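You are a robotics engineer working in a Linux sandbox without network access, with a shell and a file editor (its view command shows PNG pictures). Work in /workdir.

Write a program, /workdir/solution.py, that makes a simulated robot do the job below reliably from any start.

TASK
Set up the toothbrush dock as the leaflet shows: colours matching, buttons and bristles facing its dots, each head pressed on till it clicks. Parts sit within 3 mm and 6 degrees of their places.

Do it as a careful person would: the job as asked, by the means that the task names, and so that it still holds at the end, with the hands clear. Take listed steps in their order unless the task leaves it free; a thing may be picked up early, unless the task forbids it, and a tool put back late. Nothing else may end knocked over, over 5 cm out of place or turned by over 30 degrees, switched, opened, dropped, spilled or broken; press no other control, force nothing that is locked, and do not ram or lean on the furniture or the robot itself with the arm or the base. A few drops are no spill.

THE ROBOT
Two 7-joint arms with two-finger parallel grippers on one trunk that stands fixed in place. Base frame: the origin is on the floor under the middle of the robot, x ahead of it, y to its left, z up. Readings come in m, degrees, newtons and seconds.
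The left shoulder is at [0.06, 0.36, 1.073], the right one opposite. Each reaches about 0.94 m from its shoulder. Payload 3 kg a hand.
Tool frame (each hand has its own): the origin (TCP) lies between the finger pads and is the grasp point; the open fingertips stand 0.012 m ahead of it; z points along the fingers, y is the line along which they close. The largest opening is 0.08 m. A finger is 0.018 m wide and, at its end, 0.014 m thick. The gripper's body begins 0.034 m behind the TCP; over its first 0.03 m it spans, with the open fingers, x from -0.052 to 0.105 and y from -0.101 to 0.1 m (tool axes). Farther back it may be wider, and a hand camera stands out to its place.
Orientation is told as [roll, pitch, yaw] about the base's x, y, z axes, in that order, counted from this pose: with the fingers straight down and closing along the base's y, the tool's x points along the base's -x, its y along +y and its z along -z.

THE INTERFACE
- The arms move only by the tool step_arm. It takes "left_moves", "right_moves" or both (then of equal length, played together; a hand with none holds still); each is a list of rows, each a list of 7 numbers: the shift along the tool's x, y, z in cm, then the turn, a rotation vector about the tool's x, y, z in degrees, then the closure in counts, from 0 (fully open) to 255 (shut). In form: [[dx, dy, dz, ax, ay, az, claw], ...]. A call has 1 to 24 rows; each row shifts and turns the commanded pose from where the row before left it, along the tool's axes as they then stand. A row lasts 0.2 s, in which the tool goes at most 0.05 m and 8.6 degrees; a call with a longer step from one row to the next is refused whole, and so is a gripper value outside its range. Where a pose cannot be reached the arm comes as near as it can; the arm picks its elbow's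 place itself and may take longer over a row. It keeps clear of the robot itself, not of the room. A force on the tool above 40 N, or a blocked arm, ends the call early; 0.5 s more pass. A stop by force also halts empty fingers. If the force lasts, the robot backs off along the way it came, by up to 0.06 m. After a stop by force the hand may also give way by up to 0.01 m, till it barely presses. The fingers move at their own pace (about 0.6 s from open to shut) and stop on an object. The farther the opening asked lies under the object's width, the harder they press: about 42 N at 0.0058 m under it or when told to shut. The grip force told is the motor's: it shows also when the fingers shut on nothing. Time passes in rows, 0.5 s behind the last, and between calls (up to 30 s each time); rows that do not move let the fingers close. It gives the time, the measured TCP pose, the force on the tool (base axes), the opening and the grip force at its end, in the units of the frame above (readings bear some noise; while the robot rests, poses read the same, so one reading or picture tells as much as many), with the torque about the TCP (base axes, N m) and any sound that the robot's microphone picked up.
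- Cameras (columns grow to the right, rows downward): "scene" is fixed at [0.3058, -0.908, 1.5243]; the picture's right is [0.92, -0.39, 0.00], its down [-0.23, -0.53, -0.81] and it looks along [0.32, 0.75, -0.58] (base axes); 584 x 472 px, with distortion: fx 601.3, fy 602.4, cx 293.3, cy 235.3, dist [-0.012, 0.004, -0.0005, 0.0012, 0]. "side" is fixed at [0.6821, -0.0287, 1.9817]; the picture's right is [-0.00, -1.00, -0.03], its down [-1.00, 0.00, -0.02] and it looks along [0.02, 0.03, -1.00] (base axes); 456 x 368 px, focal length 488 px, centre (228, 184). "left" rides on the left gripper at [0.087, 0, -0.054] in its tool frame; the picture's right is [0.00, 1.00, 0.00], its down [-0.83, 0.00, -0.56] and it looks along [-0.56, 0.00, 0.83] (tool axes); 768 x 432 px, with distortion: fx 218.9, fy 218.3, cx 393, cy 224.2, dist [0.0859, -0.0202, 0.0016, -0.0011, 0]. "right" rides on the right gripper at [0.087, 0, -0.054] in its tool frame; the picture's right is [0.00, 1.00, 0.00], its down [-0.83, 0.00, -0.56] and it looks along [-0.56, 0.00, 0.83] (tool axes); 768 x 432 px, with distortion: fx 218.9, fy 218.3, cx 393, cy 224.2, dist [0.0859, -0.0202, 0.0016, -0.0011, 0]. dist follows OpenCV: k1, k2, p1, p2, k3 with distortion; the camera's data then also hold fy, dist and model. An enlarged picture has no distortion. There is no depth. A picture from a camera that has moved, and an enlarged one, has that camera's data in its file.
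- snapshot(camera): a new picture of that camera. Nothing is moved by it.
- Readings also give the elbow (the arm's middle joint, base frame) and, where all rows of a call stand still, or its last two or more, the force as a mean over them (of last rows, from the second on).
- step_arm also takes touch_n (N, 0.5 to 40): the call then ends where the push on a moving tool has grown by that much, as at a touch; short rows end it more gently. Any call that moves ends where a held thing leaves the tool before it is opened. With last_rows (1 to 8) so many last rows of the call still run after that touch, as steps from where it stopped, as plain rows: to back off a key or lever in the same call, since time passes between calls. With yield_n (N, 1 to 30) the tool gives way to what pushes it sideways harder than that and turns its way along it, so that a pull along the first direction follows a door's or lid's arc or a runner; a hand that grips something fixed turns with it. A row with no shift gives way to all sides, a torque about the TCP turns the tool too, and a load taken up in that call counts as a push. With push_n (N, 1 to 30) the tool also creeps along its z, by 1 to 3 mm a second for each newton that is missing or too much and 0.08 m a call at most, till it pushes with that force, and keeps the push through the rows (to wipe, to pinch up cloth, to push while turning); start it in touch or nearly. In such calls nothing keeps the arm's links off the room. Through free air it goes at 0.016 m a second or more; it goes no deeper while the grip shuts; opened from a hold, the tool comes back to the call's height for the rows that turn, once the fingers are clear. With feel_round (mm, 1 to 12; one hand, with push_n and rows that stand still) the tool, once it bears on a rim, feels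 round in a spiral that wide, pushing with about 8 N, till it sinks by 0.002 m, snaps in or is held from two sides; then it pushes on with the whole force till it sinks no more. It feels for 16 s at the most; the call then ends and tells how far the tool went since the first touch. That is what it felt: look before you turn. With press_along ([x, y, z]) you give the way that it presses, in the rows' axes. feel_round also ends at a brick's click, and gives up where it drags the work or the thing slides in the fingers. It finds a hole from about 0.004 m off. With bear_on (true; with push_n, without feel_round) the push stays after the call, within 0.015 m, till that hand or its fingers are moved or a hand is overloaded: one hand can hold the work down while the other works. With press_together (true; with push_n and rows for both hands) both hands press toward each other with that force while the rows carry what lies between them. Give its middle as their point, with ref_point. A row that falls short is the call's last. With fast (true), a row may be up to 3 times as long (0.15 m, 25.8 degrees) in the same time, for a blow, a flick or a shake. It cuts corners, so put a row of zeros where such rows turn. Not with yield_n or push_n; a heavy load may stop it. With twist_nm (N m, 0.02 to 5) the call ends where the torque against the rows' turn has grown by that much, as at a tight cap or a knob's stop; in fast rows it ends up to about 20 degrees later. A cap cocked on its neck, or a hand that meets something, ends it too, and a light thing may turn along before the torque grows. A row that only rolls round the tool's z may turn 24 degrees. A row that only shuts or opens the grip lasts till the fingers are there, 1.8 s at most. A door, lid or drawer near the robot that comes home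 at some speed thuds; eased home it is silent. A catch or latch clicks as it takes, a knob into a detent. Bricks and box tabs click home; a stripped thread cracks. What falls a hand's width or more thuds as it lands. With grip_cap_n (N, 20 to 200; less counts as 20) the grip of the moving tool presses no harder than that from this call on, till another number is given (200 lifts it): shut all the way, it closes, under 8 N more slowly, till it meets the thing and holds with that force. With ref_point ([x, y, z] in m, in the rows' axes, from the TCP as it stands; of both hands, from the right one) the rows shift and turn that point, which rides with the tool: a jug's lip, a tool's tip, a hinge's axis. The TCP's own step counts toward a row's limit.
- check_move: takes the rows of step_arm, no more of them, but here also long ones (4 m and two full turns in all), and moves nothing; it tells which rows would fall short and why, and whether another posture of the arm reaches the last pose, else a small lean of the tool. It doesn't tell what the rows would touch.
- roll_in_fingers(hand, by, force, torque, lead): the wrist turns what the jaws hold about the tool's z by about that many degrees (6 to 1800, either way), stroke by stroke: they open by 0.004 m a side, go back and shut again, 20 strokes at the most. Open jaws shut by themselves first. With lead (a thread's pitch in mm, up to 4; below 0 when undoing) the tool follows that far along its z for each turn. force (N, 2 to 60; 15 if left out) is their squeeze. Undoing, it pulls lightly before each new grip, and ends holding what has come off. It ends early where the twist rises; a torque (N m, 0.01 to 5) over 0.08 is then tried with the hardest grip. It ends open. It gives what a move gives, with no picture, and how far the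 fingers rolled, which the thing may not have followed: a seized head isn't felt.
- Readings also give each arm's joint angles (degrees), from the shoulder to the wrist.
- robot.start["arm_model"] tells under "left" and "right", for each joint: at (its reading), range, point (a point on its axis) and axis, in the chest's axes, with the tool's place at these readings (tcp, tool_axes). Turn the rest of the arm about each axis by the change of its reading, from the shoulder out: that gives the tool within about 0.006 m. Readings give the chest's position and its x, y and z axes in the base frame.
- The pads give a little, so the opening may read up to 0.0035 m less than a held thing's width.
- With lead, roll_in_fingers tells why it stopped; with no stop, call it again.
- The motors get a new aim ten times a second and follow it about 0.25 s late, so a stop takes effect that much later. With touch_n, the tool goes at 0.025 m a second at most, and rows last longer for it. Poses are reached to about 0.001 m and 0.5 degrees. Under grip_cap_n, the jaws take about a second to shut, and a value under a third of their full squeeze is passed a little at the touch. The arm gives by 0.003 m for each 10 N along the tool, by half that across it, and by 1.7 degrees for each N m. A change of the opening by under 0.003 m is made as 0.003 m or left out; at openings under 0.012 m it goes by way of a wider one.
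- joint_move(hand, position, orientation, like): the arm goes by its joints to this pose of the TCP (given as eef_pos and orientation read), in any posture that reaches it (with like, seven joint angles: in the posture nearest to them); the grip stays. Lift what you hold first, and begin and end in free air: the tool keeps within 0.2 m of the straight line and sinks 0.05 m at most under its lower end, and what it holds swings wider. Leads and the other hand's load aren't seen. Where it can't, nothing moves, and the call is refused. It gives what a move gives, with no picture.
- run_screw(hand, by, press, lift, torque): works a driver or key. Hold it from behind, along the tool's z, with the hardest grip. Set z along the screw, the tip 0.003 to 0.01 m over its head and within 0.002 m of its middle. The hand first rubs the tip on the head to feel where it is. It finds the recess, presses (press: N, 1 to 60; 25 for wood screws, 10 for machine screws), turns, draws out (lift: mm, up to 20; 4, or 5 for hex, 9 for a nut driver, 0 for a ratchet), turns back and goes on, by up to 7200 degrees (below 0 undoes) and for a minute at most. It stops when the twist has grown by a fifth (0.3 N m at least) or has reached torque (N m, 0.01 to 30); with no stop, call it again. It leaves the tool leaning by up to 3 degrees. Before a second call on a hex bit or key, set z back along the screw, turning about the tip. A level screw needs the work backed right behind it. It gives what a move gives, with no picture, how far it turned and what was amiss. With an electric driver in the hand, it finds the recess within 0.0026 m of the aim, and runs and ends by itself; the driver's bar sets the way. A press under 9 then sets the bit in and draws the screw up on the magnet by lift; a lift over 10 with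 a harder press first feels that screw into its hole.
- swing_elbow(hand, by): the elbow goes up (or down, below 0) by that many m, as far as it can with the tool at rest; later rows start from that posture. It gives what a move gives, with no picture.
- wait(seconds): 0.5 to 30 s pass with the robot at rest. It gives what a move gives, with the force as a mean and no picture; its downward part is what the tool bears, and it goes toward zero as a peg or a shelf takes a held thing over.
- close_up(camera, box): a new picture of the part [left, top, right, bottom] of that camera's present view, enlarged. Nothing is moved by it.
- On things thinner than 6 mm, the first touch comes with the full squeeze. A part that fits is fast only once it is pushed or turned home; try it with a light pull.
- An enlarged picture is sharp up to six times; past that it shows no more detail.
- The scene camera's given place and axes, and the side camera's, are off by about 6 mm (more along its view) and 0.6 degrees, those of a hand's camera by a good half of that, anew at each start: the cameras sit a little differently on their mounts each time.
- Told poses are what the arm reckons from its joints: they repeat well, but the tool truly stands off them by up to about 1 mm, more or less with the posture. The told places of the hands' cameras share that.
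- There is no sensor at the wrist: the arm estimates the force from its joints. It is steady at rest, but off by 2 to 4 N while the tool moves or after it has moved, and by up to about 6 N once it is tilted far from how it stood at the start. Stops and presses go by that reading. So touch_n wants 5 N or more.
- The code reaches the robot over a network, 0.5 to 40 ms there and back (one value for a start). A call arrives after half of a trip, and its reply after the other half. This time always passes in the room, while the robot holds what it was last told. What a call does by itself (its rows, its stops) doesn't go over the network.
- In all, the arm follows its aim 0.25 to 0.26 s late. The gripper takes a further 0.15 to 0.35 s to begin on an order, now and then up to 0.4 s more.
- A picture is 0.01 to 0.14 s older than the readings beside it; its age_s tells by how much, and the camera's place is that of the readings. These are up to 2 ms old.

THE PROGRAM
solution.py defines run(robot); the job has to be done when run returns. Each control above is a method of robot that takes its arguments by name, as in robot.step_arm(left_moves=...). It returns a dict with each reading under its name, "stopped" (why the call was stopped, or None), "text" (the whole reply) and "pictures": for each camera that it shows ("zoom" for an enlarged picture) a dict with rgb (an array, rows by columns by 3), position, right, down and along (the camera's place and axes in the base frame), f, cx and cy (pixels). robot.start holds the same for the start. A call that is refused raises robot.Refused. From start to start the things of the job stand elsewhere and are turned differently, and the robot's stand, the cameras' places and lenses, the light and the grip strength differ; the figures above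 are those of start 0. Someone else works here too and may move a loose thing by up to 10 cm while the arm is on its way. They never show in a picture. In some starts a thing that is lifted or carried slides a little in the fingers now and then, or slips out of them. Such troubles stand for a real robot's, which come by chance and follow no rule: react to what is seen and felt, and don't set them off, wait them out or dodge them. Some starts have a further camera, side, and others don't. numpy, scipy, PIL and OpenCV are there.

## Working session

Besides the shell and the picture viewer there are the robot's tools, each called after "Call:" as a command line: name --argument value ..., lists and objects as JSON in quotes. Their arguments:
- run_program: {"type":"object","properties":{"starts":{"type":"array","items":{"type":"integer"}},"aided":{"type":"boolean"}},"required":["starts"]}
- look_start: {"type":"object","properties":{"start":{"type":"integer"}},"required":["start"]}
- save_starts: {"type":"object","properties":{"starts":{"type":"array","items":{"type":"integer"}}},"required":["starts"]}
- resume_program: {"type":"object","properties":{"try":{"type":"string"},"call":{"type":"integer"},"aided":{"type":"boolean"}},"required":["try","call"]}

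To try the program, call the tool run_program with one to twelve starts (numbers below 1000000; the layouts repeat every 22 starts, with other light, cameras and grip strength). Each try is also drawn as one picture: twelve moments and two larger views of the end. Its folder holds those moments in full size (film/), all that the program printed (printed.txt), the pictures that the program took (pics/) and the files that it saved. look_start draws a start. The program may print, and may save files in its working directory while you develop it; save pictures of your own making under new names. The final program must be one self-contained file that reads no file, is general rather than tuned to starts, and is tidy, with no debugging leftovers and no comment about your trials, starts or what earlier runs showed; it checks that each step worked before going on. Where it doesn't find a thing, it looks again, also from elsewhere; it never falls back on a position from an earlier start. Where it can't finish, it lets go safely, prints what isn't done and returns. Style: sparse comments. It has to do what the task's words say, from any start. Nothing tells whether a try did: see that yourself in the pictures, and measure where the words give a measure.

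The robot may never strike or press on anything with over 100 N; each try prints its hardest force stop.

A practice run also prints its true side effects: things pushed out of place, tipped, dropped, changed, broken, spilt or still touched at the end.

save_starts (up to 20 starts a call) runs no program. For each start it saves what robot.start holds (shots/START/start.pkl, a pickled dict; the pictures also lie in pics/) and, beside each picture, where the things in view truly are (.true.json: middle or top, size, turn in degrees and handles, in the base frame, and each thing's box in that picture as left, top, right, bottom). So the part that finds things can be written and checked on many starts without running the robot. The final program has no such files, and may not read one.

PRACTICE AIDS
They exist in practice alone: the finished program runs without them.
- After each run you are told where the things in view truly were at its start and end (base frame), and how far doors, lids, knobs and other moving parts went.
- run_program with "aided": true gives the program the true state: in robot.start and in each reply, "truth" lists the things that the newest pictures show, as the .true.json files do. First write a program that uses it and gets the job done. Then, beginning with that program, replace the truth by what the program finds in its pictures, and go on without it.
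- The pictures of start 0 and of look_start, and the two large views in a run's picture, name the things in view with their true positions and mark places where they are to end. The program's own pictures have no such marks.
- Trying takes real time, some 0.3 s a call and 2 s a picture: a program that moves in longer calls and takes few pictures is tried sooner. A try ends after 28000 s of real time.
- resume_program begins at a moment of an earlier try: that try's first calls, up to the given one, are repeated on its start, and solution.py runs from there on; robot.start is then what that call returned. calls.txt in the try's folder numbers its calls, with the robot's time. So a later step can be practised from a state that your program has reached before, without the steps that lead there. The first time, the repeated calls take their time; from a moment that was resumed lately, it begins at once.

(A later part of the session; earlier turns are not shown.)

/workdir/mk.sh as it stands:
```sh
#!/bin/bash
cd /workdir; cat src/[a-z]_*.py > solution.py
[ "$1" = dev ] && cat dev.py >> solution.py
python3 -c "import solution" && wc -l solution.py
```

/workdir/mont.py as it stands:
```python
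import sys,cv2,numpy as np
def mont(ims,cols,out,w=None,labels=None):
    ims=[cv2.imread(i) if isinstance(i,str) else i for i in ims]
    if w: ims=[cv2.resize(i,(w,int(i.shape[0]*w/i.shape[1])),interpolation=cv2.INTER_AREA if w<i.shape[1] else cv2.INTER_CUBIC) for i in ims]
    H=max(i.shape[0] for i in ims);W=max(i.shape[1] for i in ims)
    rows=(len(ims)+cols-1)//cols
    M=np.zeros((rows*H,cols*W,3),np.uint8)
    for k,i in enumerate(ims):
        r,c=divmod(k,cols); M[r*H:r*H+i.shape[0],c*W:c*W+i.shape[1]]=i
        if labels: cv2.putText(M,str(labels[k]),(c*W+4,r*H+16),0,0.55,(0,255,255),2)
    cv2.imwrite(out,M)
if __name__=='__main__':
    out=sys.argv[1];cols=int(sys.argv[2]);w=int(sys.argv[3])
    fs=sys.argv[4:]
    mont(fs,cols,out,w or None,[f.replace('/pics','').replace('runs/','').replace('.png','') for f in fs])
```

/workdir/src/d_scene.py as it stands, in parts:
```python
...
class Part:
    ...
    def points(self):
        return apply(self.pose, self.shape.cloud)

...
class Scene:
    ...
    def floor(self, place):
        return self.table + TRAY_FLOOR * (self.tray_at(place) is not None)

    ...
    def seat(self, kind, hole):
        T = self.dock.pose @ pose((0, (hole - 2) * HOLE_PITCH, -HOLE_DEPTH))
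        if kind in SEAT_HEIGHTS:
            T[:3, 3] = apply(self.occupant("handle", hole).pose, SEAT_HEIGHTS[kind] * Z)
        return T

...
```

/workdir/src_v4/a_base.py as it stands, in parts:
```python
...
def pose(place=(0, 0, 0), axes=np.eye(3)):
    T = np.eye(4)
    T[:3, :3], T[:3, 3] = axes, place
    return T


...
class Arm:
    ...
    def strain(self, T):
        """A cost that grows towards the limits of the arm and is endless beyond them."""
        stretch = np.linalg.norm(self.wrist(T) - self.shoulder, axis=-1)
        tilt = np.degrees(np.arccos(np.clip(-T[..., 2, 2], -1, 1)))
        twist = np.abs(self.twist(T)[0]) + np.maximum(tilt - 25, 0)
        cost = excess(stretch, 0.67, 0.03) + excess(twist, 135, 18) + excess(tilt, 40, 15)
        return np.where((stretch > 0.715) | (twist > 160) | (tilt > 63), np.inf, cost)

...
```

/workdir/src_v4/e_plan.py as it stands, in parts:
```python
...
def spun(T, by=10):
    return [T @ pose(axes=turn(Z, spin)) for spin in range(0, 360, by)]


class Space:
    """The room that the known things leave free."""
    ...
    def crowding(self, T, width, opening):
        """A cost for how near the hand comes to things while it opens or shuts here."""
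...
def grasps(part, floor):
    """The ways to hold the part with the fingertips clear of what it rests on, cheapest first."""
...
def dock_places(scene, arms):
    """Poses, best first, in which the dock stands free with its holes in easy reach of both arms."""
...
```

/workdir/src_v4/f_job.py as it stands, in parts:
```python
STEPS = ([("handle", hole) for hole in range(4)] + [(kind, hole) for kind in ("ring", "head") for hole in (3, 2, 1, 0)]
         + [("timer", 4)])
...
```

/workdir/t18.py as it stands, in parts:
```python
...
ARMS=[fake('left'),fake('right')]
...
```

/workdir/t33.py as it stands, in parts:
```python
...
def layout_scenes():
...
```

```bash
cd /workdir && cat > t34.py <<'E'
from t33 import *
for n,sc in layout_scenes():
    if str(n) not in sys.argv[1:]: continue
    sc.dock.pose=dock_places(sc,ARMS)[0]
    for kind,hole in STEPS[:7]:
        p=[p for p in sc.parts if p.kind==kind and p.colour==sc.colours[hole]][0];p.pose,p.hole=sc.seat(kind,hole),hole
    p=[p for p in sc.parts if p.kind=='ring' and p.hole is None][0];heads=[q for q in sc.parts if q.kind=='head']
    S=Space(sc,[p,*heads]);low=cKDTree(S.points[S.points[:,2]<.76][:,:2]);c=sc.trays[0][:3,3]
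    ys=np.arange(c[1]-.27,c[1]+.22,.0125)
    print(n,'tray',c.round(3),'y from',ys[0].round(3))
    for x in np.arange(c[0]+.17,sc.front+.01,-.0125):
        row=''
        for y in ys:
            p.pose=pose((x,y,sc.floor(np.array([x,y,.75]))))
            tub=sc.fixtures[1][1][:2,3]
            if low.query([x,y])[0]<.0115 or (abs(x-tub[0])<.15 and abs(y-tub[1])<.094): row+=' ';continue
            starts=spun(p.pose);ok=False
            for g in grasps(p,p.pose[2,3]):
                H=np.array(starts)@g.hand;st=np.min([a.strain(H) for a in ARMS],0)
                if any(np.isfinite(S.crowding(T,g.width,g.opening)) for T in H[np.isfinite(st)]): ok=True;break
            row+='.' if ok else 'X'
        print('%.3f'%x,row,flush=True)
E
(timeout 550 python3 t34.py 19 > /tmp/a19.txt &) ; timeout 550 python3 t34.py 9 > /tmp/a9.txt; sleep 20; cat /tmp/a19.txt /tmp/a9.txt
```

```text
19 tray [ 0.753 -0.294  0.74 ] y from -0.564
0.923            XXXXXXXX..XX   XX  X X XXX X 
0.910            XXXXXXXX..X                  
0.898            XX                 X     X   
0.885            X                    XX...XXX
0.873            X   XXXX..            X......
0.860            X  X..............X   X......
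0.848            X  ................   .......
0.835            .  .. .............  X.......
0.823            X  .   .   .   .  .  ........
0.810           .X  .   .   .         ........
0.798 ...X........  .. ... ..  ..  .  ........
0.785 ............  ................  ........
0.773 ............  ................  ........
0.760 ............  ................  ........
0.748 ............  ................  ........
0.735 ............  ................  ........
0.723 ............  ................  .....   
0.710 ............  .  .............  ....    
0.698 ............  .  ..  ..  .   .  ....    
0.685 ............  .  ..  ..  .   .  ....    
0.673 ............  ................  ....    
0.660 ............  ................  ....    
0.648 ............  X...............  ....    
0.635 ............      ..........XX  .....   
0.623 ............                    ........
0.610 ..............                  ........
0.598 ........................................
0.585 ........................................
9 tray [ 0.66  -0.382  0.74 ] y from -0.652
0.830           X.............................
0.818           X...XX........................
0.805            XX                  .........
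0.793            .                    ........
0.780           ..                 X  ........
0.768           ..  X..............X  ........
0.755    ...XX....  ................  ........
0.743 XXX.........  ................  ........
0.730 ............  .   .   .  .   .  ........
0.718 ............  .   .             ........
0.705 ............  .   .  ..  ..  .  ........
0.693 ............  ................  ........
0.680 ............  ................  ........
0.668 ............  ................  ........
0.655 ............  ................  ...     
0.643 ............  ................  ...     
0.630 ............  ................  ...     
0.618 ............  ................  ..X     
0.605 ............  .   .  ..  ..  .  ..X     
0.593 ............  .   .  ..  ..  .  ..X     
0.580 ............  ................  ..X     
0.568 ............  ................  ...     
0.555 ............  X..............X  ........
0.543 ............  X..............X  ........
0.530 ............                    ........
```

```bash
cd /workdir && ./mk.sh && awk 'length>120' solution.py; python3 -m pyflakes solution.py 2>&1 | head; grep -n "#" solution.py; grep -n "open(\|truth\|pickle\|imwrite\|print(" solution.py; cp solution.py final_v1.py
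```

```text
1589 solution.py
python3.13: No module named pyflakes
932:# Height of the grip on the part's axis, width there, and opening for the approach, in millimetres.
1030:            # The camera should see the button or the bristles.
1146:# Heights over the seat in millimetres: of the rim, of a free way in, and below which the part counts as in.
1150:# How much better a part has to fit elsewhere in the fingers to count as having slid.
1152:# The hands' x, y, heading and tilt for each round of looking over the table.
1170:        # A steep hand draws the elbow sideways fast, so it goes in short legs.
1305:                    # The walls of its holes set the dock square to the fingers.
1417:                # A touch on the rim tells the part's true height in the fingers.
1554:                print(f"Trouble: {trouble}.")
1586:        print(f"Stopped: {error}.")
1589:    print(f"Not done: {missing}." if missing else "The dock is set up.")
```

Call:
run_program --starts '[20,21,1100,1125,1150,1175,1200,1225,1250,1277,1302,1337]' --aided false

```text
start 20: the program ran to its end; ended at 916 s after 496 calls; force stops 0; side effects: none; picture: runs/031_start20/film.png
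truly, at the start (base frame, m): toothbrush dock middle [0.682, 0.064, 0.755], turned -137.0 degrees; blue toothbrush handle middle [0.727, 0.423, 0.82], turned -70.0 degrees; blue marker ring middle [0.654, -0.239, 0.75], turned 57.0 degrees; pink toothbrush handle middle [0.633, 0.32, 0.82], turned -135.0 degrees; pink marker ring middle [0.691, -0.285, 0.75], turned 0.0 degrees; green toothbrush handle middle [0.718, 0.314, 0.82], turned -85.0 degrees; green marker ring middle [0.646, -0.169, 0.75], turned -94.0 degrees; orange toothbrush handle middle [0.642, 0.43, 0.82], turned -45.0 degrees; orange marker ring middle [0.594, -0.251, 0.75], turned 3.0 degrees; sand timer middle [0.807, 0.362, 0.791], turned -95.0 degrees; brush head middle [0.765, -0.176, 0.792], turned -114.0 degrees; brush head middle [0.761, -0.225, 0.792], turned -79.0 degrees; brush head middle [0.758, -0.273, 0.792], turned -59.0 degrees; brush head middle [0.755, -0.32, 0.792], turned -104.0 degrees; brush head tray middle [0.702, -0.245, 0.753], turned -94.0 degrees; handle tray middle [0.723, 0.368, 0.753], turned -95.0 degrees
truly, at the end (base frame, m): toothbrush dock middle [0.64, 0.05, 0.755], turned 90.0 degrees; blue toothbrush handle middle [0.633, -0.046, 0.822], turned 90.0 degrees; blue marker ring middle [0.633, -0.046, 0.87], turned 62.0 degrees; pink toothbrush handle middle [0.633, 0.002, 0.822], turned 90.0 degrees; pink marker ring middle [0.633, 0.003, 0.87], turned 52.0 degrees; green toothbrush handle middle [0.633, 0.05, 0.822], turned 88.0 degrees; green marker ring middle [0.633, 0.05, 0.87], turned -68.0 degrees; orange toothbrush handle middle [0.633, 0.098, 0.822], turned 91.0 degrees; orange marker ring middle [0.633, 0.099, 0.87], turned 34.0 degrees;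 sand timer middle [0.633, 0.147, 0.793], turned -123.0 degrees; brush head middle [0.635, 0.098, 0.918], turned 90.0 degrees; brush head middle [0.635, 0.05, 0.917], turned 90.0 degrees; brush head middle [0.635, 0.002, 0.918], turned 90.0 degrees; brush head middle [0.636, -0.045, 0.918], turned 90.0 degrees; handle tray middle [0.723, 0.368, 0.753], turned -95.0 degrees; brush head tray middle [0.702, -0.245, 0.753], turned -94.0 degrees
Trouble: no ring can be brought to its place.
Trouble: the head slipped out.
The dock is set up.

start 21: the program ran to its end; ended at 658 s after 370 calls; force stops 0; side effects: none; picture: runs/031_start21/film.png
truly, at the start (base frame, m): toothbrush dock middle [0.729, -0.15, 0.755], turned 169.0 degrees; blue toothbrush handle middle [0.721, 0.236, 0.82], turned -64.0 degrees; blue marker ring middle [0.599, -0.492, 0.75], turned 36.0 degrees; pink toothbrush handle middle [0.638, 0.124, 0.82], turned -129.0 degrees; pink marker ring middle [0.705, -0.411, 0.75], turned -173.0 degrees; green toothbrush handle middle [0.723, 0.126, 0.82], turned -79.0 degrees; green marker ring middle [0.644, -0.363, 0.75], turned -89.0 degrees; orange toothbrush handle middle [0.636, 0.234, 0.82], turned -39.0 degrees; orange marker ring middle [0.7, -0.479, 0.75], turned 11.0 degrees; sand timer middle [0.807, 0.182, 0.791], turned -89.0 degrees; brush head middle [0.762, -0.36, 0.792], turned -109.0 degrees; brush head middle [0.763, -0.409, 0.792], turned -74.0 degrees; brush head middle [0.764, -0.458, 0.792], turned -54.0 degrees; brush head middle [0.765, -0.504, 0.792], turned -99.0 degrees; brush head tray middle [0.705, -0.434, 0.753], turned -89.0 degrees
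truly, at the end (base frame, m): toothbrush dock middle [0.66, -0.092, 0.755], turned 60.0 degrees; blue toothbrush handle middle [0.607, -0.173, 0.822], turned 60.0 degrees; blue marker ring middle [0.607, -0.173, 0.87], turned 66.0 degrees; pink toothbrush handle middle [0.631, -0.13, 0.822], turned 59.0 degrees; pink marker ring middle [0.631, -0.13, 0.87], turned -146.0 degrees; green toothbrush handle middle [0.655, -0.089, 0.822], turned 61.0 degrees; green marker ring middle [0.655, -0.088, 0.87], turned -57.0 degrees; orange toothbrush handle middle [0.679, -0.047, 0.822], turned 60.0 degrees; orange marker ring middle [0.679, -0.047, 0.87], turned 53.0 degrees; sand timer middle [0.703, -0.005, 0.793], turned -139.0 degrees; brush head middle [0.68, -0.048, 0.917], turned 60.0 degrees; brush head middle [0.657, -0.09, 0.918], turned 61.0 degrees; brush head middle [0.633, -0.131, 0.918], turned 60.0 degrees; brush head middle [0.61, -0.174, 0.917], turned 60.0 degrees; brush head tray middle [0.705, -0.434, 0.753], turned -89.0 degrees
The dock is set up.

start 1100: the program ran to its end; ended at 703 s after 394 calls; force stops 0; side effects: none; picture: runs/031_start1100/film.png
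truly, at the start (base frame, m): toothbrush dock middle [0.784, 0.01, 0.755], turned -137.0 degrees; blue toothbrush handle middle [0.793, 0.382, 0.82], turned -77.0 degrees; blue marker ring middle [0.724, -0.294, 0.75], turned 139.0 degrees; pink toothbrush handle middle [0.688, 0.292, 0.82], turned -142.0 degrees; pink marker ring middle [0.747, -0.434, 0.744], turned 116.0 degrees; green toothbrush handle middle [0.771, 0.275, 0.82], turned -92.0 degrees; green marker ring middle [0.705, -0.218, 0.75], turned -90.0 degrees; orange toothbrush handle middle [0.71, 0.399, 0.82], turned -52.0 degrees; orange marker ring middle [0.65, -0.355, 0.75], turned -144.0 degrees; sand timer middle [0.865, 0.312, 0.791], turned -102.0 degrees; brush head middle [0.823, -0.218, 0.792], turned -110.0 degrees; brush head middle [0.823, -0.267, 0.792], turned -75.0 degrees; brush head middle [0.823, -0.315, 0.792], turned -55.0 degrees; brush head middle [0.823, -0.362, 0.792], turned -100.0 degrees
truly, at the end (base frame, m): toothbrush dock middle [0.683, 0.02, 0.755], turned 90.0 degrees; blue toothbrush handle middle [0.677, -0.075, 0.822], turned 90.0 degrees; blue marker ring middle [0.677, -0.076, 0.87], turned -168.0 degrees; pink toothbrush handle middle [0.677, -0.028, 0.822], turned 89.0 degrees; pink marker ring middle [0.676, -0.028, 0.87], turned 145.0 degrees; green toothbrush handle middle [0.677, 0.021, 0.822], turned 89.0 degrees; green marker ring middle [0.677, 0.021, 0.87], turned -100.0 degrees; orange toothbrush handle middle [0.677, 0.069, 0.822], turned 90.0 degrees; orange marker ring middle [0.677, 0.069, 0.87], turned -100.0 degrees; sand timer middle [0.677, 0.116, 0.793], turned -131.0 degrees; brush head middle [0.679, 0.069, 0.917], turned 91.0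 degrees; brush head middle [0.679, 0.021, 0.918], turned 90.0 degrees; brush head middle [0.678, -0.028, 0.917], turned 90.0 degrees; brush head middle [0.679, -0.075, 0.918], turned 91.0 degrees
The dock is set up.

start 1125: the program ran to its end; ended at 629 s after 363 calls; force stops 0; side effects: none; picture: runs/031_start1125/film.png
truly, at the start (base frame, m): toothbrush dock middle [0.683, 0.009, 0.755], turned -134.0 degrees; blue toothbrush handle middle [0.703, 0.39, 0.82], turned -50.0 degrees; blue marker ring middle [0.698, -0.3, 0.75], turned 118.0 degrees; pink toothbrush handle middle [0.649, 0.262, 0.82], turned -115.0 degrees; pink marker ring middle [0.704, -0.365, 0.75], turned 11.0 degrees; green toothbrush handle middle [0.731, 0.284, 0.82], turned -65.0 degrees; green marker ring middle [0.64, -0.208, 0.75], turned -91.0 degrees; orange toothbrush handle middle [0.621, 0.369, 0.82], turned -25.0 degrees; orange marker ring middle [0.647, -0.433, 0.744], turned -93.0 degrees; sand timer middle [0.8, 0.359, 0.791], turned -75.0 degrees; brush head middle [0.758, -0.21, 0.792], turned -111.0 degrees; brush head middle [0.757, -0.259, 0.792], turned -76.0 degrees; brush head middle [0.757, -0.308, 0.792], turned -56.0 degrees; brush head middle [0.755, -0.354, 0.792], turned -101.0 degrees; handle tray middle [0.717, 0.337, 0.753], turned -75.0 degrees; brush head tray middle [0.699, -0.281, 0.753], turned -91.0 degrees
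truly, at the end (base frame, m): toothbrush dock middle [0.661, 0.0, 0.755], turned 90.0 degrees; blue toothbrush handle middle [0.655, -0.096, 0.822], turned 91.0 degrees; blue marker ring middle [0.656, -0.096, 0.87], turned 139.0 degrees; pink toothbrush handle middle [0.655, -0.048, 0.822], turned 89.0 degrees; pink marker ring middle [0.654, -0.048, 0.87], turned 41.0 degrees; green toothbrush handle middle [0.655, 0.0, 0.822], turned 90.0 degrees; green marker ring middle [0.655, 0.0, 0.87], turned -71.0 degrees; orange toothbrush handle middle [0.654, 0.047, 0.822], turned 89.0 degrees; orange marker ring middle [0.654, 0.047, 0.87], turned -53.0 degrees; sand timer middle [0.654, 0.095, 0.793], turned -105.0 degrees; brush head middle [0.656, 0.047, 0.917], turned 90.0 degrees; brush head middle [0.657, 0.0, 0.918], turned 90.0 degrees; brush head middle [0.657, -0.048, 0.917], turned 90.0 degrees; brush head middle [0.657, -0.096, 0.917], turned 90.0 degrees; handle tray middle [0.717, 0.337, 0.753], turned -75.0 degrees; brush head tray middle [0.698, -0.282, 0.753], turned -91.0 degrees
The dock is set up.

start 1150: the program ran to its end; ended at 648 s after 372 calls; force stops 0; side effects: none; picture: runs/031_start1150/film.png
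truly, at the start (base frame, m): toothbrush dock middle [0.737, 0.02, 0.755], turned -33.0 degrees; blue toothbrush handle middle [0.752, 0.377, 0.82], turned -79.0 degrees; blue marker ring middle [0.628, -0.323, 0.75], turned -13.0 degrees; pink toothbrush handle middle [0.643, 0.291, 0.82], turned -144.0 degrees; pink marker ring middle [0.653, -0.425, 0.744], turned -148.0 degrees; green toothbrush handle middle [0.726, 0.27, 0.82], turned -94.0 degrees; green marker ring middle [0.655, -0.218, 0.75], turned -90.0 degrees; orange toothbrush handle middle [0.669, 0.397, 0.82], turned -54.0 degrees; orange marker ring middle [0.692, -0.332, 0.75], turned -117.0 degrees; sand timer middle [0.821, 0.304, 0.791], turned -104.0 degrees; brush head middle [0.773, -0.218, 0.792], turned -110.0 degrees; brush head middle [0.773, -0.267, 0.792], turned -75.0 degrees; brush head middle [0.773, -0.315, 0.792], turned -55.0 degrees; brush head middle [0.773, -0.362, 0.792], turned -100.0 degrees; brush head tray middle [0.715, -0.29, 0.753], turned -90.0 degrees; clothes airer middle [0.5, 1.0, 0.649], turned -90.0 degrees
truly, at the end (base frame, m): toothbrush dock middle [0.669, 0.021, 0.755], turned 90.0 degrees; blue toothbrush handle middle [0.663, -0.075, 0.822], turned 90.0 degrees; blue marker ring middle [0.663, -0.075, 0.87], turned 7.0 degrees; pink toothbrush handle middle [0.663, -0.027, 0.822], turned 91.0 degrees; pink marker ring middle [0.662, -0.027, 0.87], turned -107.0 degrees; green toothbrush handle middle [0.662, 0.021, 0.822], turned 90.0 degrees; green marker ring middle [0.662, 0.021, 0.87], turned -70.0 degrees; orange toothbrush handle middle [0.663, 0.069, 0.822], turned 91.0 degrees; orange marker ring middle [0.662, 0.069, 0.87], turned -86.0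 degrees; sand timer middle [0.662, 0.117, 0.793], turned -134.0 degrees; brush head middle [0.664, 0.069, 0.918], turned 91.0 degrees; brush head middle [0.664, 0.021, 0.917], turned 90.0 degrees; brush head middle [0.665, -0.027, 0.917], turned 90.0 degrees; brush head middle [0.665, -0.075, 0.918], turned 91.0 degrees; brush head tray middle [0.715, -0.29, 0.753], turned -90.0 degrees; handle tray middle [0.739, 0.324, 0.753], turned -104.0 degrees
The dock is set up.

start 1175: the program ran to its end; ended at 638 s after 373 calls; force stops 0; side effects: none; picture: runs/031_start1175/film.png
truly, at the start (base frame, m): toothbrush dock middle [0.733, -0.098, 0.755], turned 12.0 degrees; blue toothbrush handle middle [0.75, 0.214, 0.82], turned -86.0 degrees; blue marker ring middle [0.616, -0.465, 0.75], turned 120.0 degrees; pink toothbrush handle middle [0.631, 0.142, 0.82], turned -151.0 degrees; pink marker ring middle [0.678, -0.475, 0.75], turned -47.0 degrees; green toothbrush handle middle [0.71, 0.111, 0.82], turned -101.0 degrees; green marker ring middle [0.601, -0.308, 0.75], turned -90.0 degrees; orange toothbrush handle middle [0.67, 0.244, 0.82], turned -61.0 degrees; orange marker ring middle [0.642, -0.386, 0.75], turned -43.0 degrees; sand timer middle [0.809, 0.132, 0.791], turned -111.0 degrees; brush head middle [0.72, -0.308, 0.792], turned -110.0 degrees; brush head middle [0.719, -0.358, 0.792], turned -75.0 degrees; brush head middle [0.719, -0.406, 0.792], turned -55.0 degrees; brush head middle [0.719, -0.453, 0.792], turned -100.0 degrees; handle tray middle [0.73, 0.162, 0.753], turned -111.0 degrees; brush head tray middle [0.661, -0.381, 0.753], turned -90.0 degrees
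truly, at the end (base frame, m): toothbrush dock middle [0.61, -0.089, 0.755], turned 89.0 degrees; blue toothbrush handle middle [0.602, -0.185, 0.822], turned 89.0 degrees; blue marker ring middle [0.602, -0.185, 0.87], turned 139.0 degrees; pink toothbrush handle middle [0.603, -0.137, 0.822], turned 88.0 degrees; pink marker ring middle [0.603, -0.137, 0.87], turned -17.0 degrees; green toothbrush handle middle [0.604, -0.089, 0.822], turned 89.0 degrees; green marker ring middle [0.604, -0.089, 0.87], turned -63.0 degrees; orange toothbrush handle middle [0.604, -0.042, 0.822], turned 89.0 degrees; orange marker ring middle [0.605, -0.042, 0.87], turned -2.0 degrees; sand timer middle [0.605, 0.006, 0.793], turned -132.0 degrees; brush head middle [0.606, -0.042, 0.917], turned 90.0 degrees; brush head middle [0.606, -0.089, 0.918], turned 90.0 degrees; brush head middle [0.605, -0.137, 0.918], turned 90.0 degrees; brush head middle [0.605, -0.185, 0.917], turned 90.0 degrees; brush head tray middle [0.661, -0.381, 0.753], turned -90.0 degrees
The dock is set up.

start 1200: the program ran to its end; ended at 755 s after 403 calls; force stops 0; side effects: none; picture: runs/031_start1200/film.png
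truly, at the start (base frame, m): toothbrush dock middle [0.742, 0.008, 0.755], turned -115.0 degrees; blue toothbrush handle middle [0.752, 0.395, 0.82], turned -60.0 degrees; blue marker ring middle [0.706, -0.286, 0.75], turned -169.0 degrees; pink toothbrush handle middle [0.677, 0.278, 0.82], turned -125.0 degrees; pink marker ring middle [0.766, -0.32, 0.75], turned 84.0 degrees; green toothbrush handle middle [0.761, 0.285, 0.82], turned -75.0 degrees; green marker ring middle [0.702, -0.221, 0.75], turned -89.0 degrees; orange toothbrush handle middle [0.667, 0.388, 0.82], turned -35.0 degrees; orange marker ring middle [0.652, -0.354, 0.75], turned 66.0 degrees; sand timer middle [0.842, 0.347, 0.791], turned -85.0 degrees; brush head middle [0.82, -0.218, 0.792], turned -109.0 degrees; brush head middle [0.821, -0.267, 0.792], turned -74.0 degrees; brush head middle [0.822, -0.316, 0.792], turned -54.0 degrees; brush head middle [0.823, -0.362, 0.792], turned -99.0 degrees
truly, at the end (base frame, m): toothbrush dock middle [0.682, 0.02, 0.755], turned 90.0 degrees; blue toothbrush handle middle [0.674, -0.077, 0.822], turned 89.0 degrees; blue marker ring middle [0.674, -0.076, 0.87], turned -150.0 degrees; pink toothbrush handle middle [0.675, -0.029, 0.822], turned 88.0 degrees; pink marker ring middle [0.675, -0.029, 0.87], turned 153.0 degrees; green toothbrush handle middle [0.676, 0.02, 0.822], turned 88.0 degrees; green marker ring middle [0.677, 0.02, 0.87], turned -69.0 degrees; orange toothbrush handle middle [0.676, 0.068, 0.822], turned 89.0 degrees; orange marker ring middle [0.675, 0.068, 0.87], turned 105.0 degrees; sand timer middle [0.677, 0.116, 0.793], turned -116.0 degrees; brush head middle [0.677, 0.068, 0.918], turned 89.0 degrees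; brush head middle [0.678, 0.02, 0.917], turned 89.0 degrees; brush head middle [0.677, -0.029, 0.917], turned 89.0 degrees; brush head middle [0.677, -0.077, 0.917], turned 90.0 degrees
Trouble: the pink ring was not gripped.
The dock is set up.

start 1225: the program ran to its end; ended at 639 s after 368 calls; force stops 0; side effects: none; picture: runs/031_start1225/film.png
truly, at the start (base frame, m): toothbrush dock middle [0.749, 0.029, 0.755], turned 138.0 degrees; blue toothbrush handle middle [0.758, 0.36, 0.82], turned -60.0 degrees; blue marker ring middle [0.743, -0.419, 0.744], turned -135.0 degrees; pink toothbrush handle middle [0.683, 0.243, 0.82], turned -125.0 degrees; pink marker ring middle [0.663, -0.434, 0.744], turned -80.0 degrees; green toothbrush handle middle [0.768, 0.25, 0.82], turned -75.0 degrees; green marker ring middle [0.705, -0.218, 0.75], turned -90.0 degrees; orange toothbrush handle middle [0.673, 0.352, 0.82], turned -35.0 degrees; orange marker ring middle [0.645, -0.331, 0.75], turned 107.0 degrees; sand timer middle [0.847, 0.312, 0.791], turned -85.0 degrees; brush head middle [0.823, -0.218, 0.792], turned -110.0 degrees; brush head middle [0.823, -0.267, 0.792], turned -75.0 degrees; brush head middle [0.823, -0.315, 0.792], turned -55.0 degrees; brush head middle [0.823, -0.362, 0.792], turned -100.0 degrees; handle tray middle [0.763, 0.305, 0.753], turned -85.0 degrees
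truly, at the end (base frame, m): toothbrush dock middle [0.67, 0.009, 0.755], turned 89.0 degrees; blue toothbrush handle middle [0.664, -0.087, 0.822], turned 89.0 degrees; blue marker ring middle [0.664, -0.087, 0.87], turned -107.0 degrees; pink toothbrush handle middle [0.664, -0.039, 0.822], turned 88.0 degrees; pink marker ring middle [0.664, -0.038, 0.87], turned -42.0 degrees; green toothbrush handle middle [0.665, 0.009, 0.822], turned 87.0 degrees; green marker ring middle [0.664, 0.009, 0.87], turned -70.0 degrees; orange toothbrush handle middle [0.665, 0.058, 0.822], turned 89.0 degrees; orange marker ring middle [0.664, 0.058, 0.87], turned 137.0 degrees; sand timer middle [0.665, 0.106, 0.793], turned -116.0 degrees; brush head middle [0.667, 0.058, 0.918], turned 91.0 degrees; brush head middle [0.666, 0.009, 0.917], turned 89.0 degrees; brush head middle [0.666, -0.039, 0.918], turned 89.0 degrees; brush head middle [0.666, -0.087, 0.917], turned 89.0 degrees
The dock is set up.

start 1250: the program ran to its end; ended at 640 s after 373 calls; force stops 0; side effects: none; picture: runs/031_start1250/film.png
truly, at the start (base frame, m): toothbrush dock middle [0.682, -0.063, 0.755], turned -173.0 degrees; blue toothbrush handle middle [0.745, 0.35, 0.82], turned -61.0 degrees; blue marker ring middle [0.727, -0.319, 0.75], turned -125.0 degrees; pink toothbrush handle middle [0.668, 0.235, 0.82], turned -126.0 degrees; pink marker ring middle [0.662, -0.364, 0.75], turned 138.0 degrees; green toothbrush handle middle [0.753, 0.24, 0.82], turned -76.0 degrees; green marker ring middle [0.664, -0.269, 0.75], turned -92.0 degrees; orange toothbrush handle middle [0.661, 0.345, 0.82], turned -36.0 degrees; orange marker ring middle [0.609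, -0.34, 0.75], turned 77.0 degrees; sand timer middle [0.834, 0.301, 0.791], turned -86.0 degrees; brush head middle [0.783, -0.272, 0.792], turned -112.0 degrees; brush head middle [0.781, -0.321, 0.792], turned -77.0 degrees; brush head middle [0.78, -0.369, 0.792], turned -57.0 degrees; brush head middle [0.778, -0.416, 0.792], turned -102.0 degrees; brush head tray middle [0.722, -0.343, 0.753], turned -92.0 degrees; handle tray middle [0.749, 0.295, 0.753], turned -86.0 degrees
truly, at the end (base frame, m): toothbrush dock middle [0.63, -0.01, 0.755], turned 90.0 degrees; blue toothbrush handle middle [0.624, -0.106, 0.822], turned 89.0 degrees; blue marker ring middle [0.624, -0.106, 0.87], turned -137.0 degrees; pink toothbrush handle middle [0.623, -0.058, 0.822], turned 88.0 degrees; pink marker ring middle [0.623, -0.057, 0.87], turned 169.0 degrees; green toothbrush handle middle [0.624, -0.01, 0.822], turned 89.0 degrees; green marker ring middle [0.624, -0.01, 0.87], turned -74.0 degrees; orange toothbrush handle middle [0.625, 0.038, 0.822], turned 90.0 degrees; orange marker ring middle [0.625, 0.038, 0.87], turned 115.0 degrees; sand timer middle [0.626, 0.086, 0.793], turned -118.0 degrees; brush head middle [0.627, 0.038, 0.917], turned 89.0 degrees; brush head middle [0.626, -0.01, 0.918], turned 89.0 degrees; brush head middle [0.625, -0.058, 0.917], turned 88.0 degrees; brush head middle [0.626, -0.106, 0.917], turned 90.0 degrees; brush head tray middle [0.722, -0.343, 0.753], turned -92.0 degrees
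The dock is set up.

start 1277: the program ran to its end; ended at 611 s after 358 calls; force stops 0; side effects: none; picture: runs/031_start1277/film.png
truly, at the start (base frame, m): toothbrush dock middle [0.697, -0.126, 0.755], turned 16.0 degrees; blue toothbrush handle middle [0.74, 0.194, 0.82], turned -67.0 degrees; blue marker ring middle [0.71, -0.481, 0.75], turned 109.0 degrees; pink toothbrush handle middle [0.65, 0.088, 0.82], turned -132.0 degrees; pink marker ring middle [0.706, -0.363, 0.75], turned -172.0 degrees; green toothbrush handle middle [0.735, 0.084, 0.82], turned -82.0 degrees; green marker ring middle [0.656, -0.311, 0.75], turned -90.0 degrees; orange toothbrush handle middle [0.655, 0.198, 0.82], turned -42.0 degrees; orange marker ring middle [0.717, -0.42, 0.75], turned 117.0 degrees; sand timer middle [0.822, 0.135, 0.791], turned -92.0 degrees; brush head middle [0.775, -0.311, 0.792], turned -110.0 degrees; brush head middle [0.774, -0.361, 0.792], turned -75.0 degrees; brush head middle [0.774, -0.409, 0.792], turned -55.0 degrees; brush head middle [0.774, -0.456, 0.792], turned -100.0 degrees; handle tray middle [0.737, 0.139, 0.753], turned -92.0 degrees; brush head tray middle [0.716, -0.384, 0.753], turned -90.0 degrees
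truly, at the end (base frame, m): toothbrush dock middle [0.668, -0.113, 0.755], turned 45.0 degrees; blue toothbrush handle middle [0.596, -0.177, 0.822], turned 45.0 degrees; blue marker ring middle [0.596, -0.177, 0.87], turned 114.0 degrees; pink toothbrush handle middle [0.63, -0.143, 0.822], turned 45.0 degrees; pink marker ring middle [0.63, -0.143, 0.87], turned -147.0 degrees; green toothbrush handle middle [0.664, -0.108, 0.822], turned 45.0 degrees; green marker ring middle [0.663, -0.108, 0.87], turned -105.0 degrees; orange toothbrush handle middle [0.697, -0.074, 0.822], turned 44.0 degrees; orange marker ring middle [0.697, -0.075, 0.87], turned 142.0 degrees; sand timer middle [0.731, -0.041, 0.793], turned -157.0 degrees; brush head middle [0.699, -0.076, 0.917], turned 46.0 degrees; brush head middle [0.665, -0.11, 0.918], turned 46.0 degrees; brush head middle [0.631, -0.144, 0.917], turned 45.0 degrees; brush head middle [0.598, -0.178, 0.918], turned 46.0 degrees; brush head tray middle [0.716, -0.384, 0.753], turned -90.0 degrees
The dock is set up.

start 1302: the program ran to its end; ended at 687 s after 381 calls; force stops 0; side effects: none; picture: runs/031_start1302/film.png
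truly, at the start (base frame, m): toothbrush dock middle [0.734, -0.036, 0.755], turned -111.0 degrees; blue toothbrush handle middle [0.753, 0.31, 0.82], turned -55.0 degrees; blue marker ring middle [0.749, -0.423, 0.75], turned -143.0 degrees; pink toothbrush handle middle [0.689, 0.186, 0.82], turned -120.0 degrees; pink marker ring middle [0.655, -0.393, 0.75], turned -106.0 degrees; green toothbrush handle middle [0.773, 0.202, 0.82], turned -70.0 degrees; green marker ring middle [0.686, -0.273, 0.75], turned -88.0 degrees; orange toothbrush handle middle [0.669, 0.295, 0.82], turned -30.0 degrees; orange marker ring middle [0.729, -0.329, 0.75], turned -84.0 degrees; sand timer middle [0.846, 0.271, 0.791], turned -80.0 degrees; brush head middle [0.804, -0.267, 0.792], turned -108.0 degrees; brush head middle [0.806, -0.316, 0.792], turned -73.0 degrees; brush head middle [0.808, -0.365, 0.792], turned -53.0 degrees; brush head middle [0.81, -0.411, 0.792], turned -98.0 degrees; clothes airer middle [0.55, 0.95, 0.649], turned -90.0 degrees
truly, at the end (base frame, m): toothbrush dock middle [0.707, -0.032, 0.755], turned 60.0 degrees; blue toothbrush handle middle [0.653, -0.112, 0.822], turned 60.0 degrees; blue marker ring middle [0.653, -0.113, 0.87], turned -113.0 degrees; pink toothbrush handle middle [0.677, -0.071, 0.822], turned 59.0 degrees; pink marker ring middle [0.677, -0.071, 0.87], turned -73.0 degrees; green toothbrush handle middle [0.701, -0.029, 0.822], turned 59.0 degrees; green marker ring middle [0.702, -0.029, 0.87], turned -67.0 degrees; orange toothbrush handle middle [0.725, 0.012, 0.822], turned 60.0 degrees; orange marker ring middle [0.725, 0.012, 0.87], turned -55.0 degrees; sand timer middle [0.749, 0.053, 0.793], turned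 -140.0 degrees; brush head middle [0.727, 0.011, 0.918], turned 60.0 degrees; brush head middle [0.703, -0.03, 0.917], turned 60.0 degrees; brush head middle [0.679, -0.072, 0.917], turned 61.0 degrees; brush head middle [0.655, -0.114, 0.917], turned 61.0 degrees; brush head tray middle [0.749, -0.342, 0.753], turned -88.0 degrees
The dock is set up.

start 1337: the program ran to its end; ended at 743 s after 405 calls; force stops 0; side effects: none; picture: runs/031_start1337/film.png
truly, at the start (base frame, m): toothbrush dock middle [0.68, -0.132, 0.755], turned 108.0 degrees; blue toothbrush handle middle [0.786, 0.197, 0.82], turned -62.0 degrees; blue marker ring middle [0.717, -0.41, 0.75], turned 31.0 degrees; pink toothbrush handle middle [0.708, 0.082, 0.82], turned -127.0 degrees; pink marker ring middle [0.736, -0.49, 0.75], turned 141.0 degrees; green toothbrush handle middle [0.793, 0.087, 0.82], turned -77.0 degrees; green marker ring middle [0.68, -0.373, 0.75], turned -88.0 degrees; orange toothbrush handle middle [0.701, 0.191, 0.82], turned -37.0 degrees; orange marker ring middle [0.651, -0.538, 0.75], turned 35.0 degrees; sand timer middle [0.874, 0.147, 0.791], turned -87.0 degrees; brush head middle [0.798, -0.367, 0.792], turned -108.0 degrees; brush head middle [0.8, -0.417, 0.792], turned -73.0 degrees; brush head middle [0.802, -0.465, 0.792], turned -53.0 degrees; brush head middle [0.804, -0.512, 0.792], turned -98.0 degrees; clothes airer middle [0.55, 0.85, 0.649], turned -90.0 degrees
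truly, at the end (base frame, m): toothbrush dock middle [0.688, -0.114, 0.755], turned 45.0 degrees; blue toothbrush handle middle [0.616, -0.178, 0.822], turned 44.0 degrees; blue marker ring middle [0.616, -0.178, 0.87], turned 56.0 degrees; pink toothbrush handle middle [0.65, -0.144, 0.822], turned 46.0 degrees; pink marker ring middle [0.65, -0.143, 0.87], turned 166.0 degrees; green toothbrush handle middle [0.684, -0.11, 0.822], turned 45.0 degrees; green marker ring middle [0.684, -0.11, 0.87], turned -61.0 degrees; orange toothbrush handle middle [0.718, -0.076, 0.822], turned 45.0 degrees; orange marker ring middle [0.718, -0.076, 0.87], turned 71.0 degrees; sand timer middle [0.751, -0.042, 0.793], turned -161.0 degrees; brush head middle [0.719, -0.077, 0.917], turned 46.0 degrees; brush head middle [0.685, -0.111, 0.917], turned 45.0 degrees; brush head middle [0.651, -0.145, 0.917], turned 46.0 degrees; brush head middle [0.618, -0.179, 0.918], turned 45.0 degrees; brush head tray middle [0.743, -0.442, 0.753], turned -88.0 degrees
Trouble: the orange ring is not where it was.
The dock is set up.
```

View /workdir/runs/031_start20/film.png

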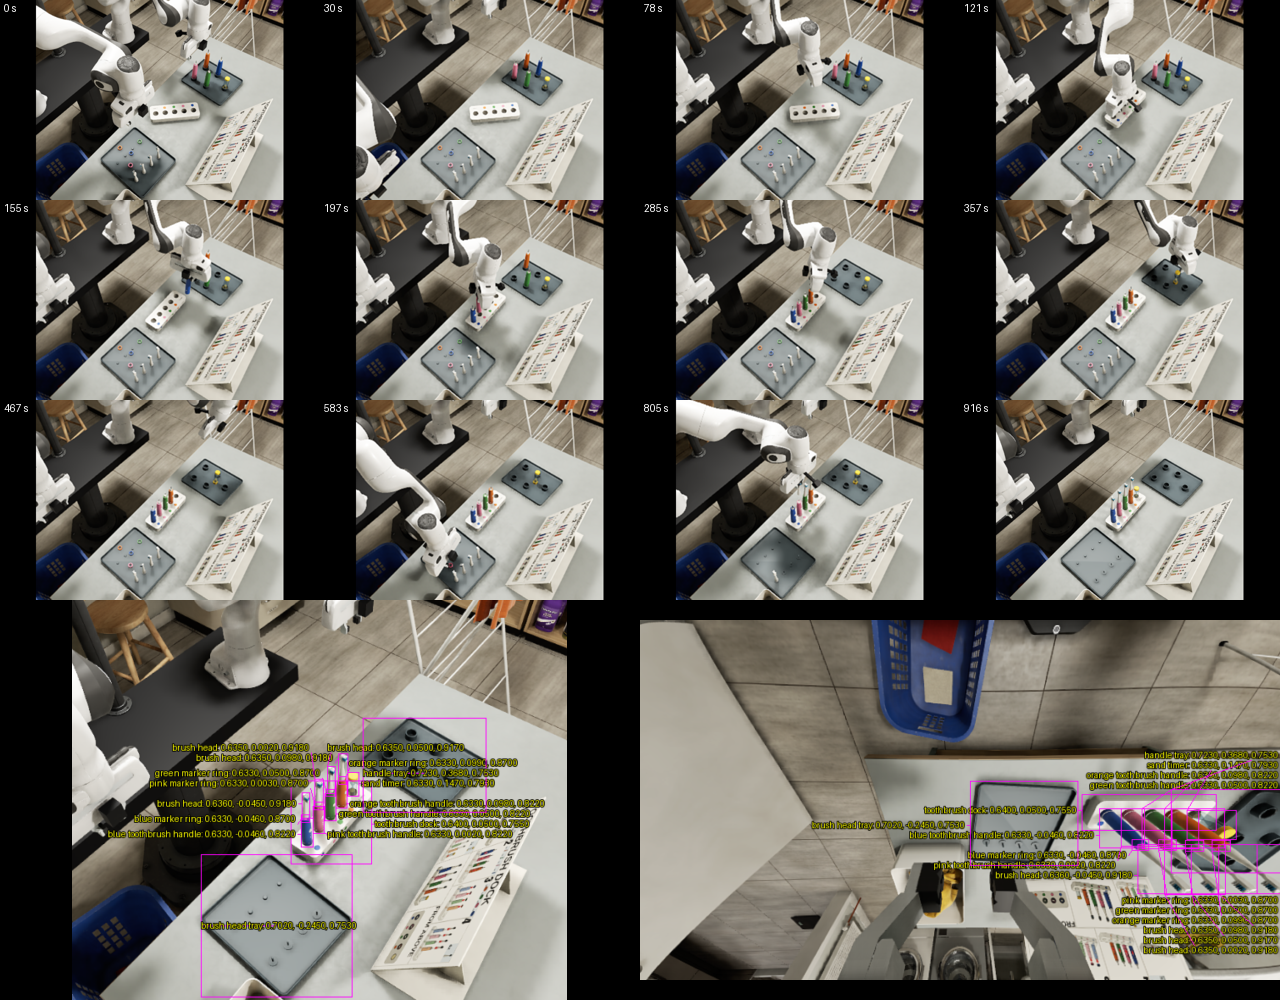

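```bash
cd /workdir && ls runs/031_start20/pics | grep zoom.png | tr '\n' ' '
```

```text
006_zoom.png 008_zoom.png 011_zoom.png 015_zoom.png 017_zoom.png 020_zoom.png 024_zoom.png 026_zoom.png 031_zoom.png 035_zoom.png 041_zoom.png 043_zoom.png 048_zoom.png 052_zoom.png 056_zoom.png 072_zoom.png 078_zoom.png 089_zoom.png 093_zoom.png 098_zoom.png 104_zoom.png 113_zoom.png 117_zoom.png 122_zoom.png 126_zoom.png 136_zoom.png 139_zoom.png 146_zoom.png 153_zoom.png 163_zoom.png 166_zoom.png 173_zoom.png 176_zoom.png 185_zoom.png 192_zoom.png 195_zoom.png 203_zoom.png 208_zoom.png 212_zoom.png 219_zoom.png 224_zoom.png 228_zoom.png 235_zoom.png 240_zoom.png 244_zoom.png 251_zoom.png 256_zoom.png 260_zoom.png 267_zoom.png 272_zoom.png 278_zoom.png 280_zoom.png 282_zoom.png 285_zoom.png 287_zoom.png 291_zoom.png 296_zoom.png 304_zoom.png 307_zoom.png 312_zoom.png 316_zoom.png 323_zoom.png 326_zoom.png 331_zoom.png 335_zoom.png 342_zoom.png 345_zoom.png 350_zoom.png 355_zoom.png 362_zoom.png 365_zoom.png 370_zoom.png 373_zoom.png 384_zoom.png 386_zoom.png 388_zoom.png 393_zoom.png 396_zoom.png 398_zoom.png 401_zoom.png 411_zoom.png 414_zoom.png 429_zoom.png 433_zoom.png 442_zoom.png 445_zoom.png 461_zoom.png 465_zoom.png 474_zoom.png 477_zoom.png 490_zoom.png 494_zoom.png 504_zoom.png 507_zoom.png 521_zoom.png 526_zoom.png 534_zoom.png 538_zoom.png 543_zoom.png 
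```

```bash
cd /workdir && P=runs/031_start20/pics; python3 mont.py /tmp/m.png 3 560 $P/{006,008,011,015,017,020,176,185,192,195,203,208,212,219,224}_zoom.png
```

```text
(no output)
```

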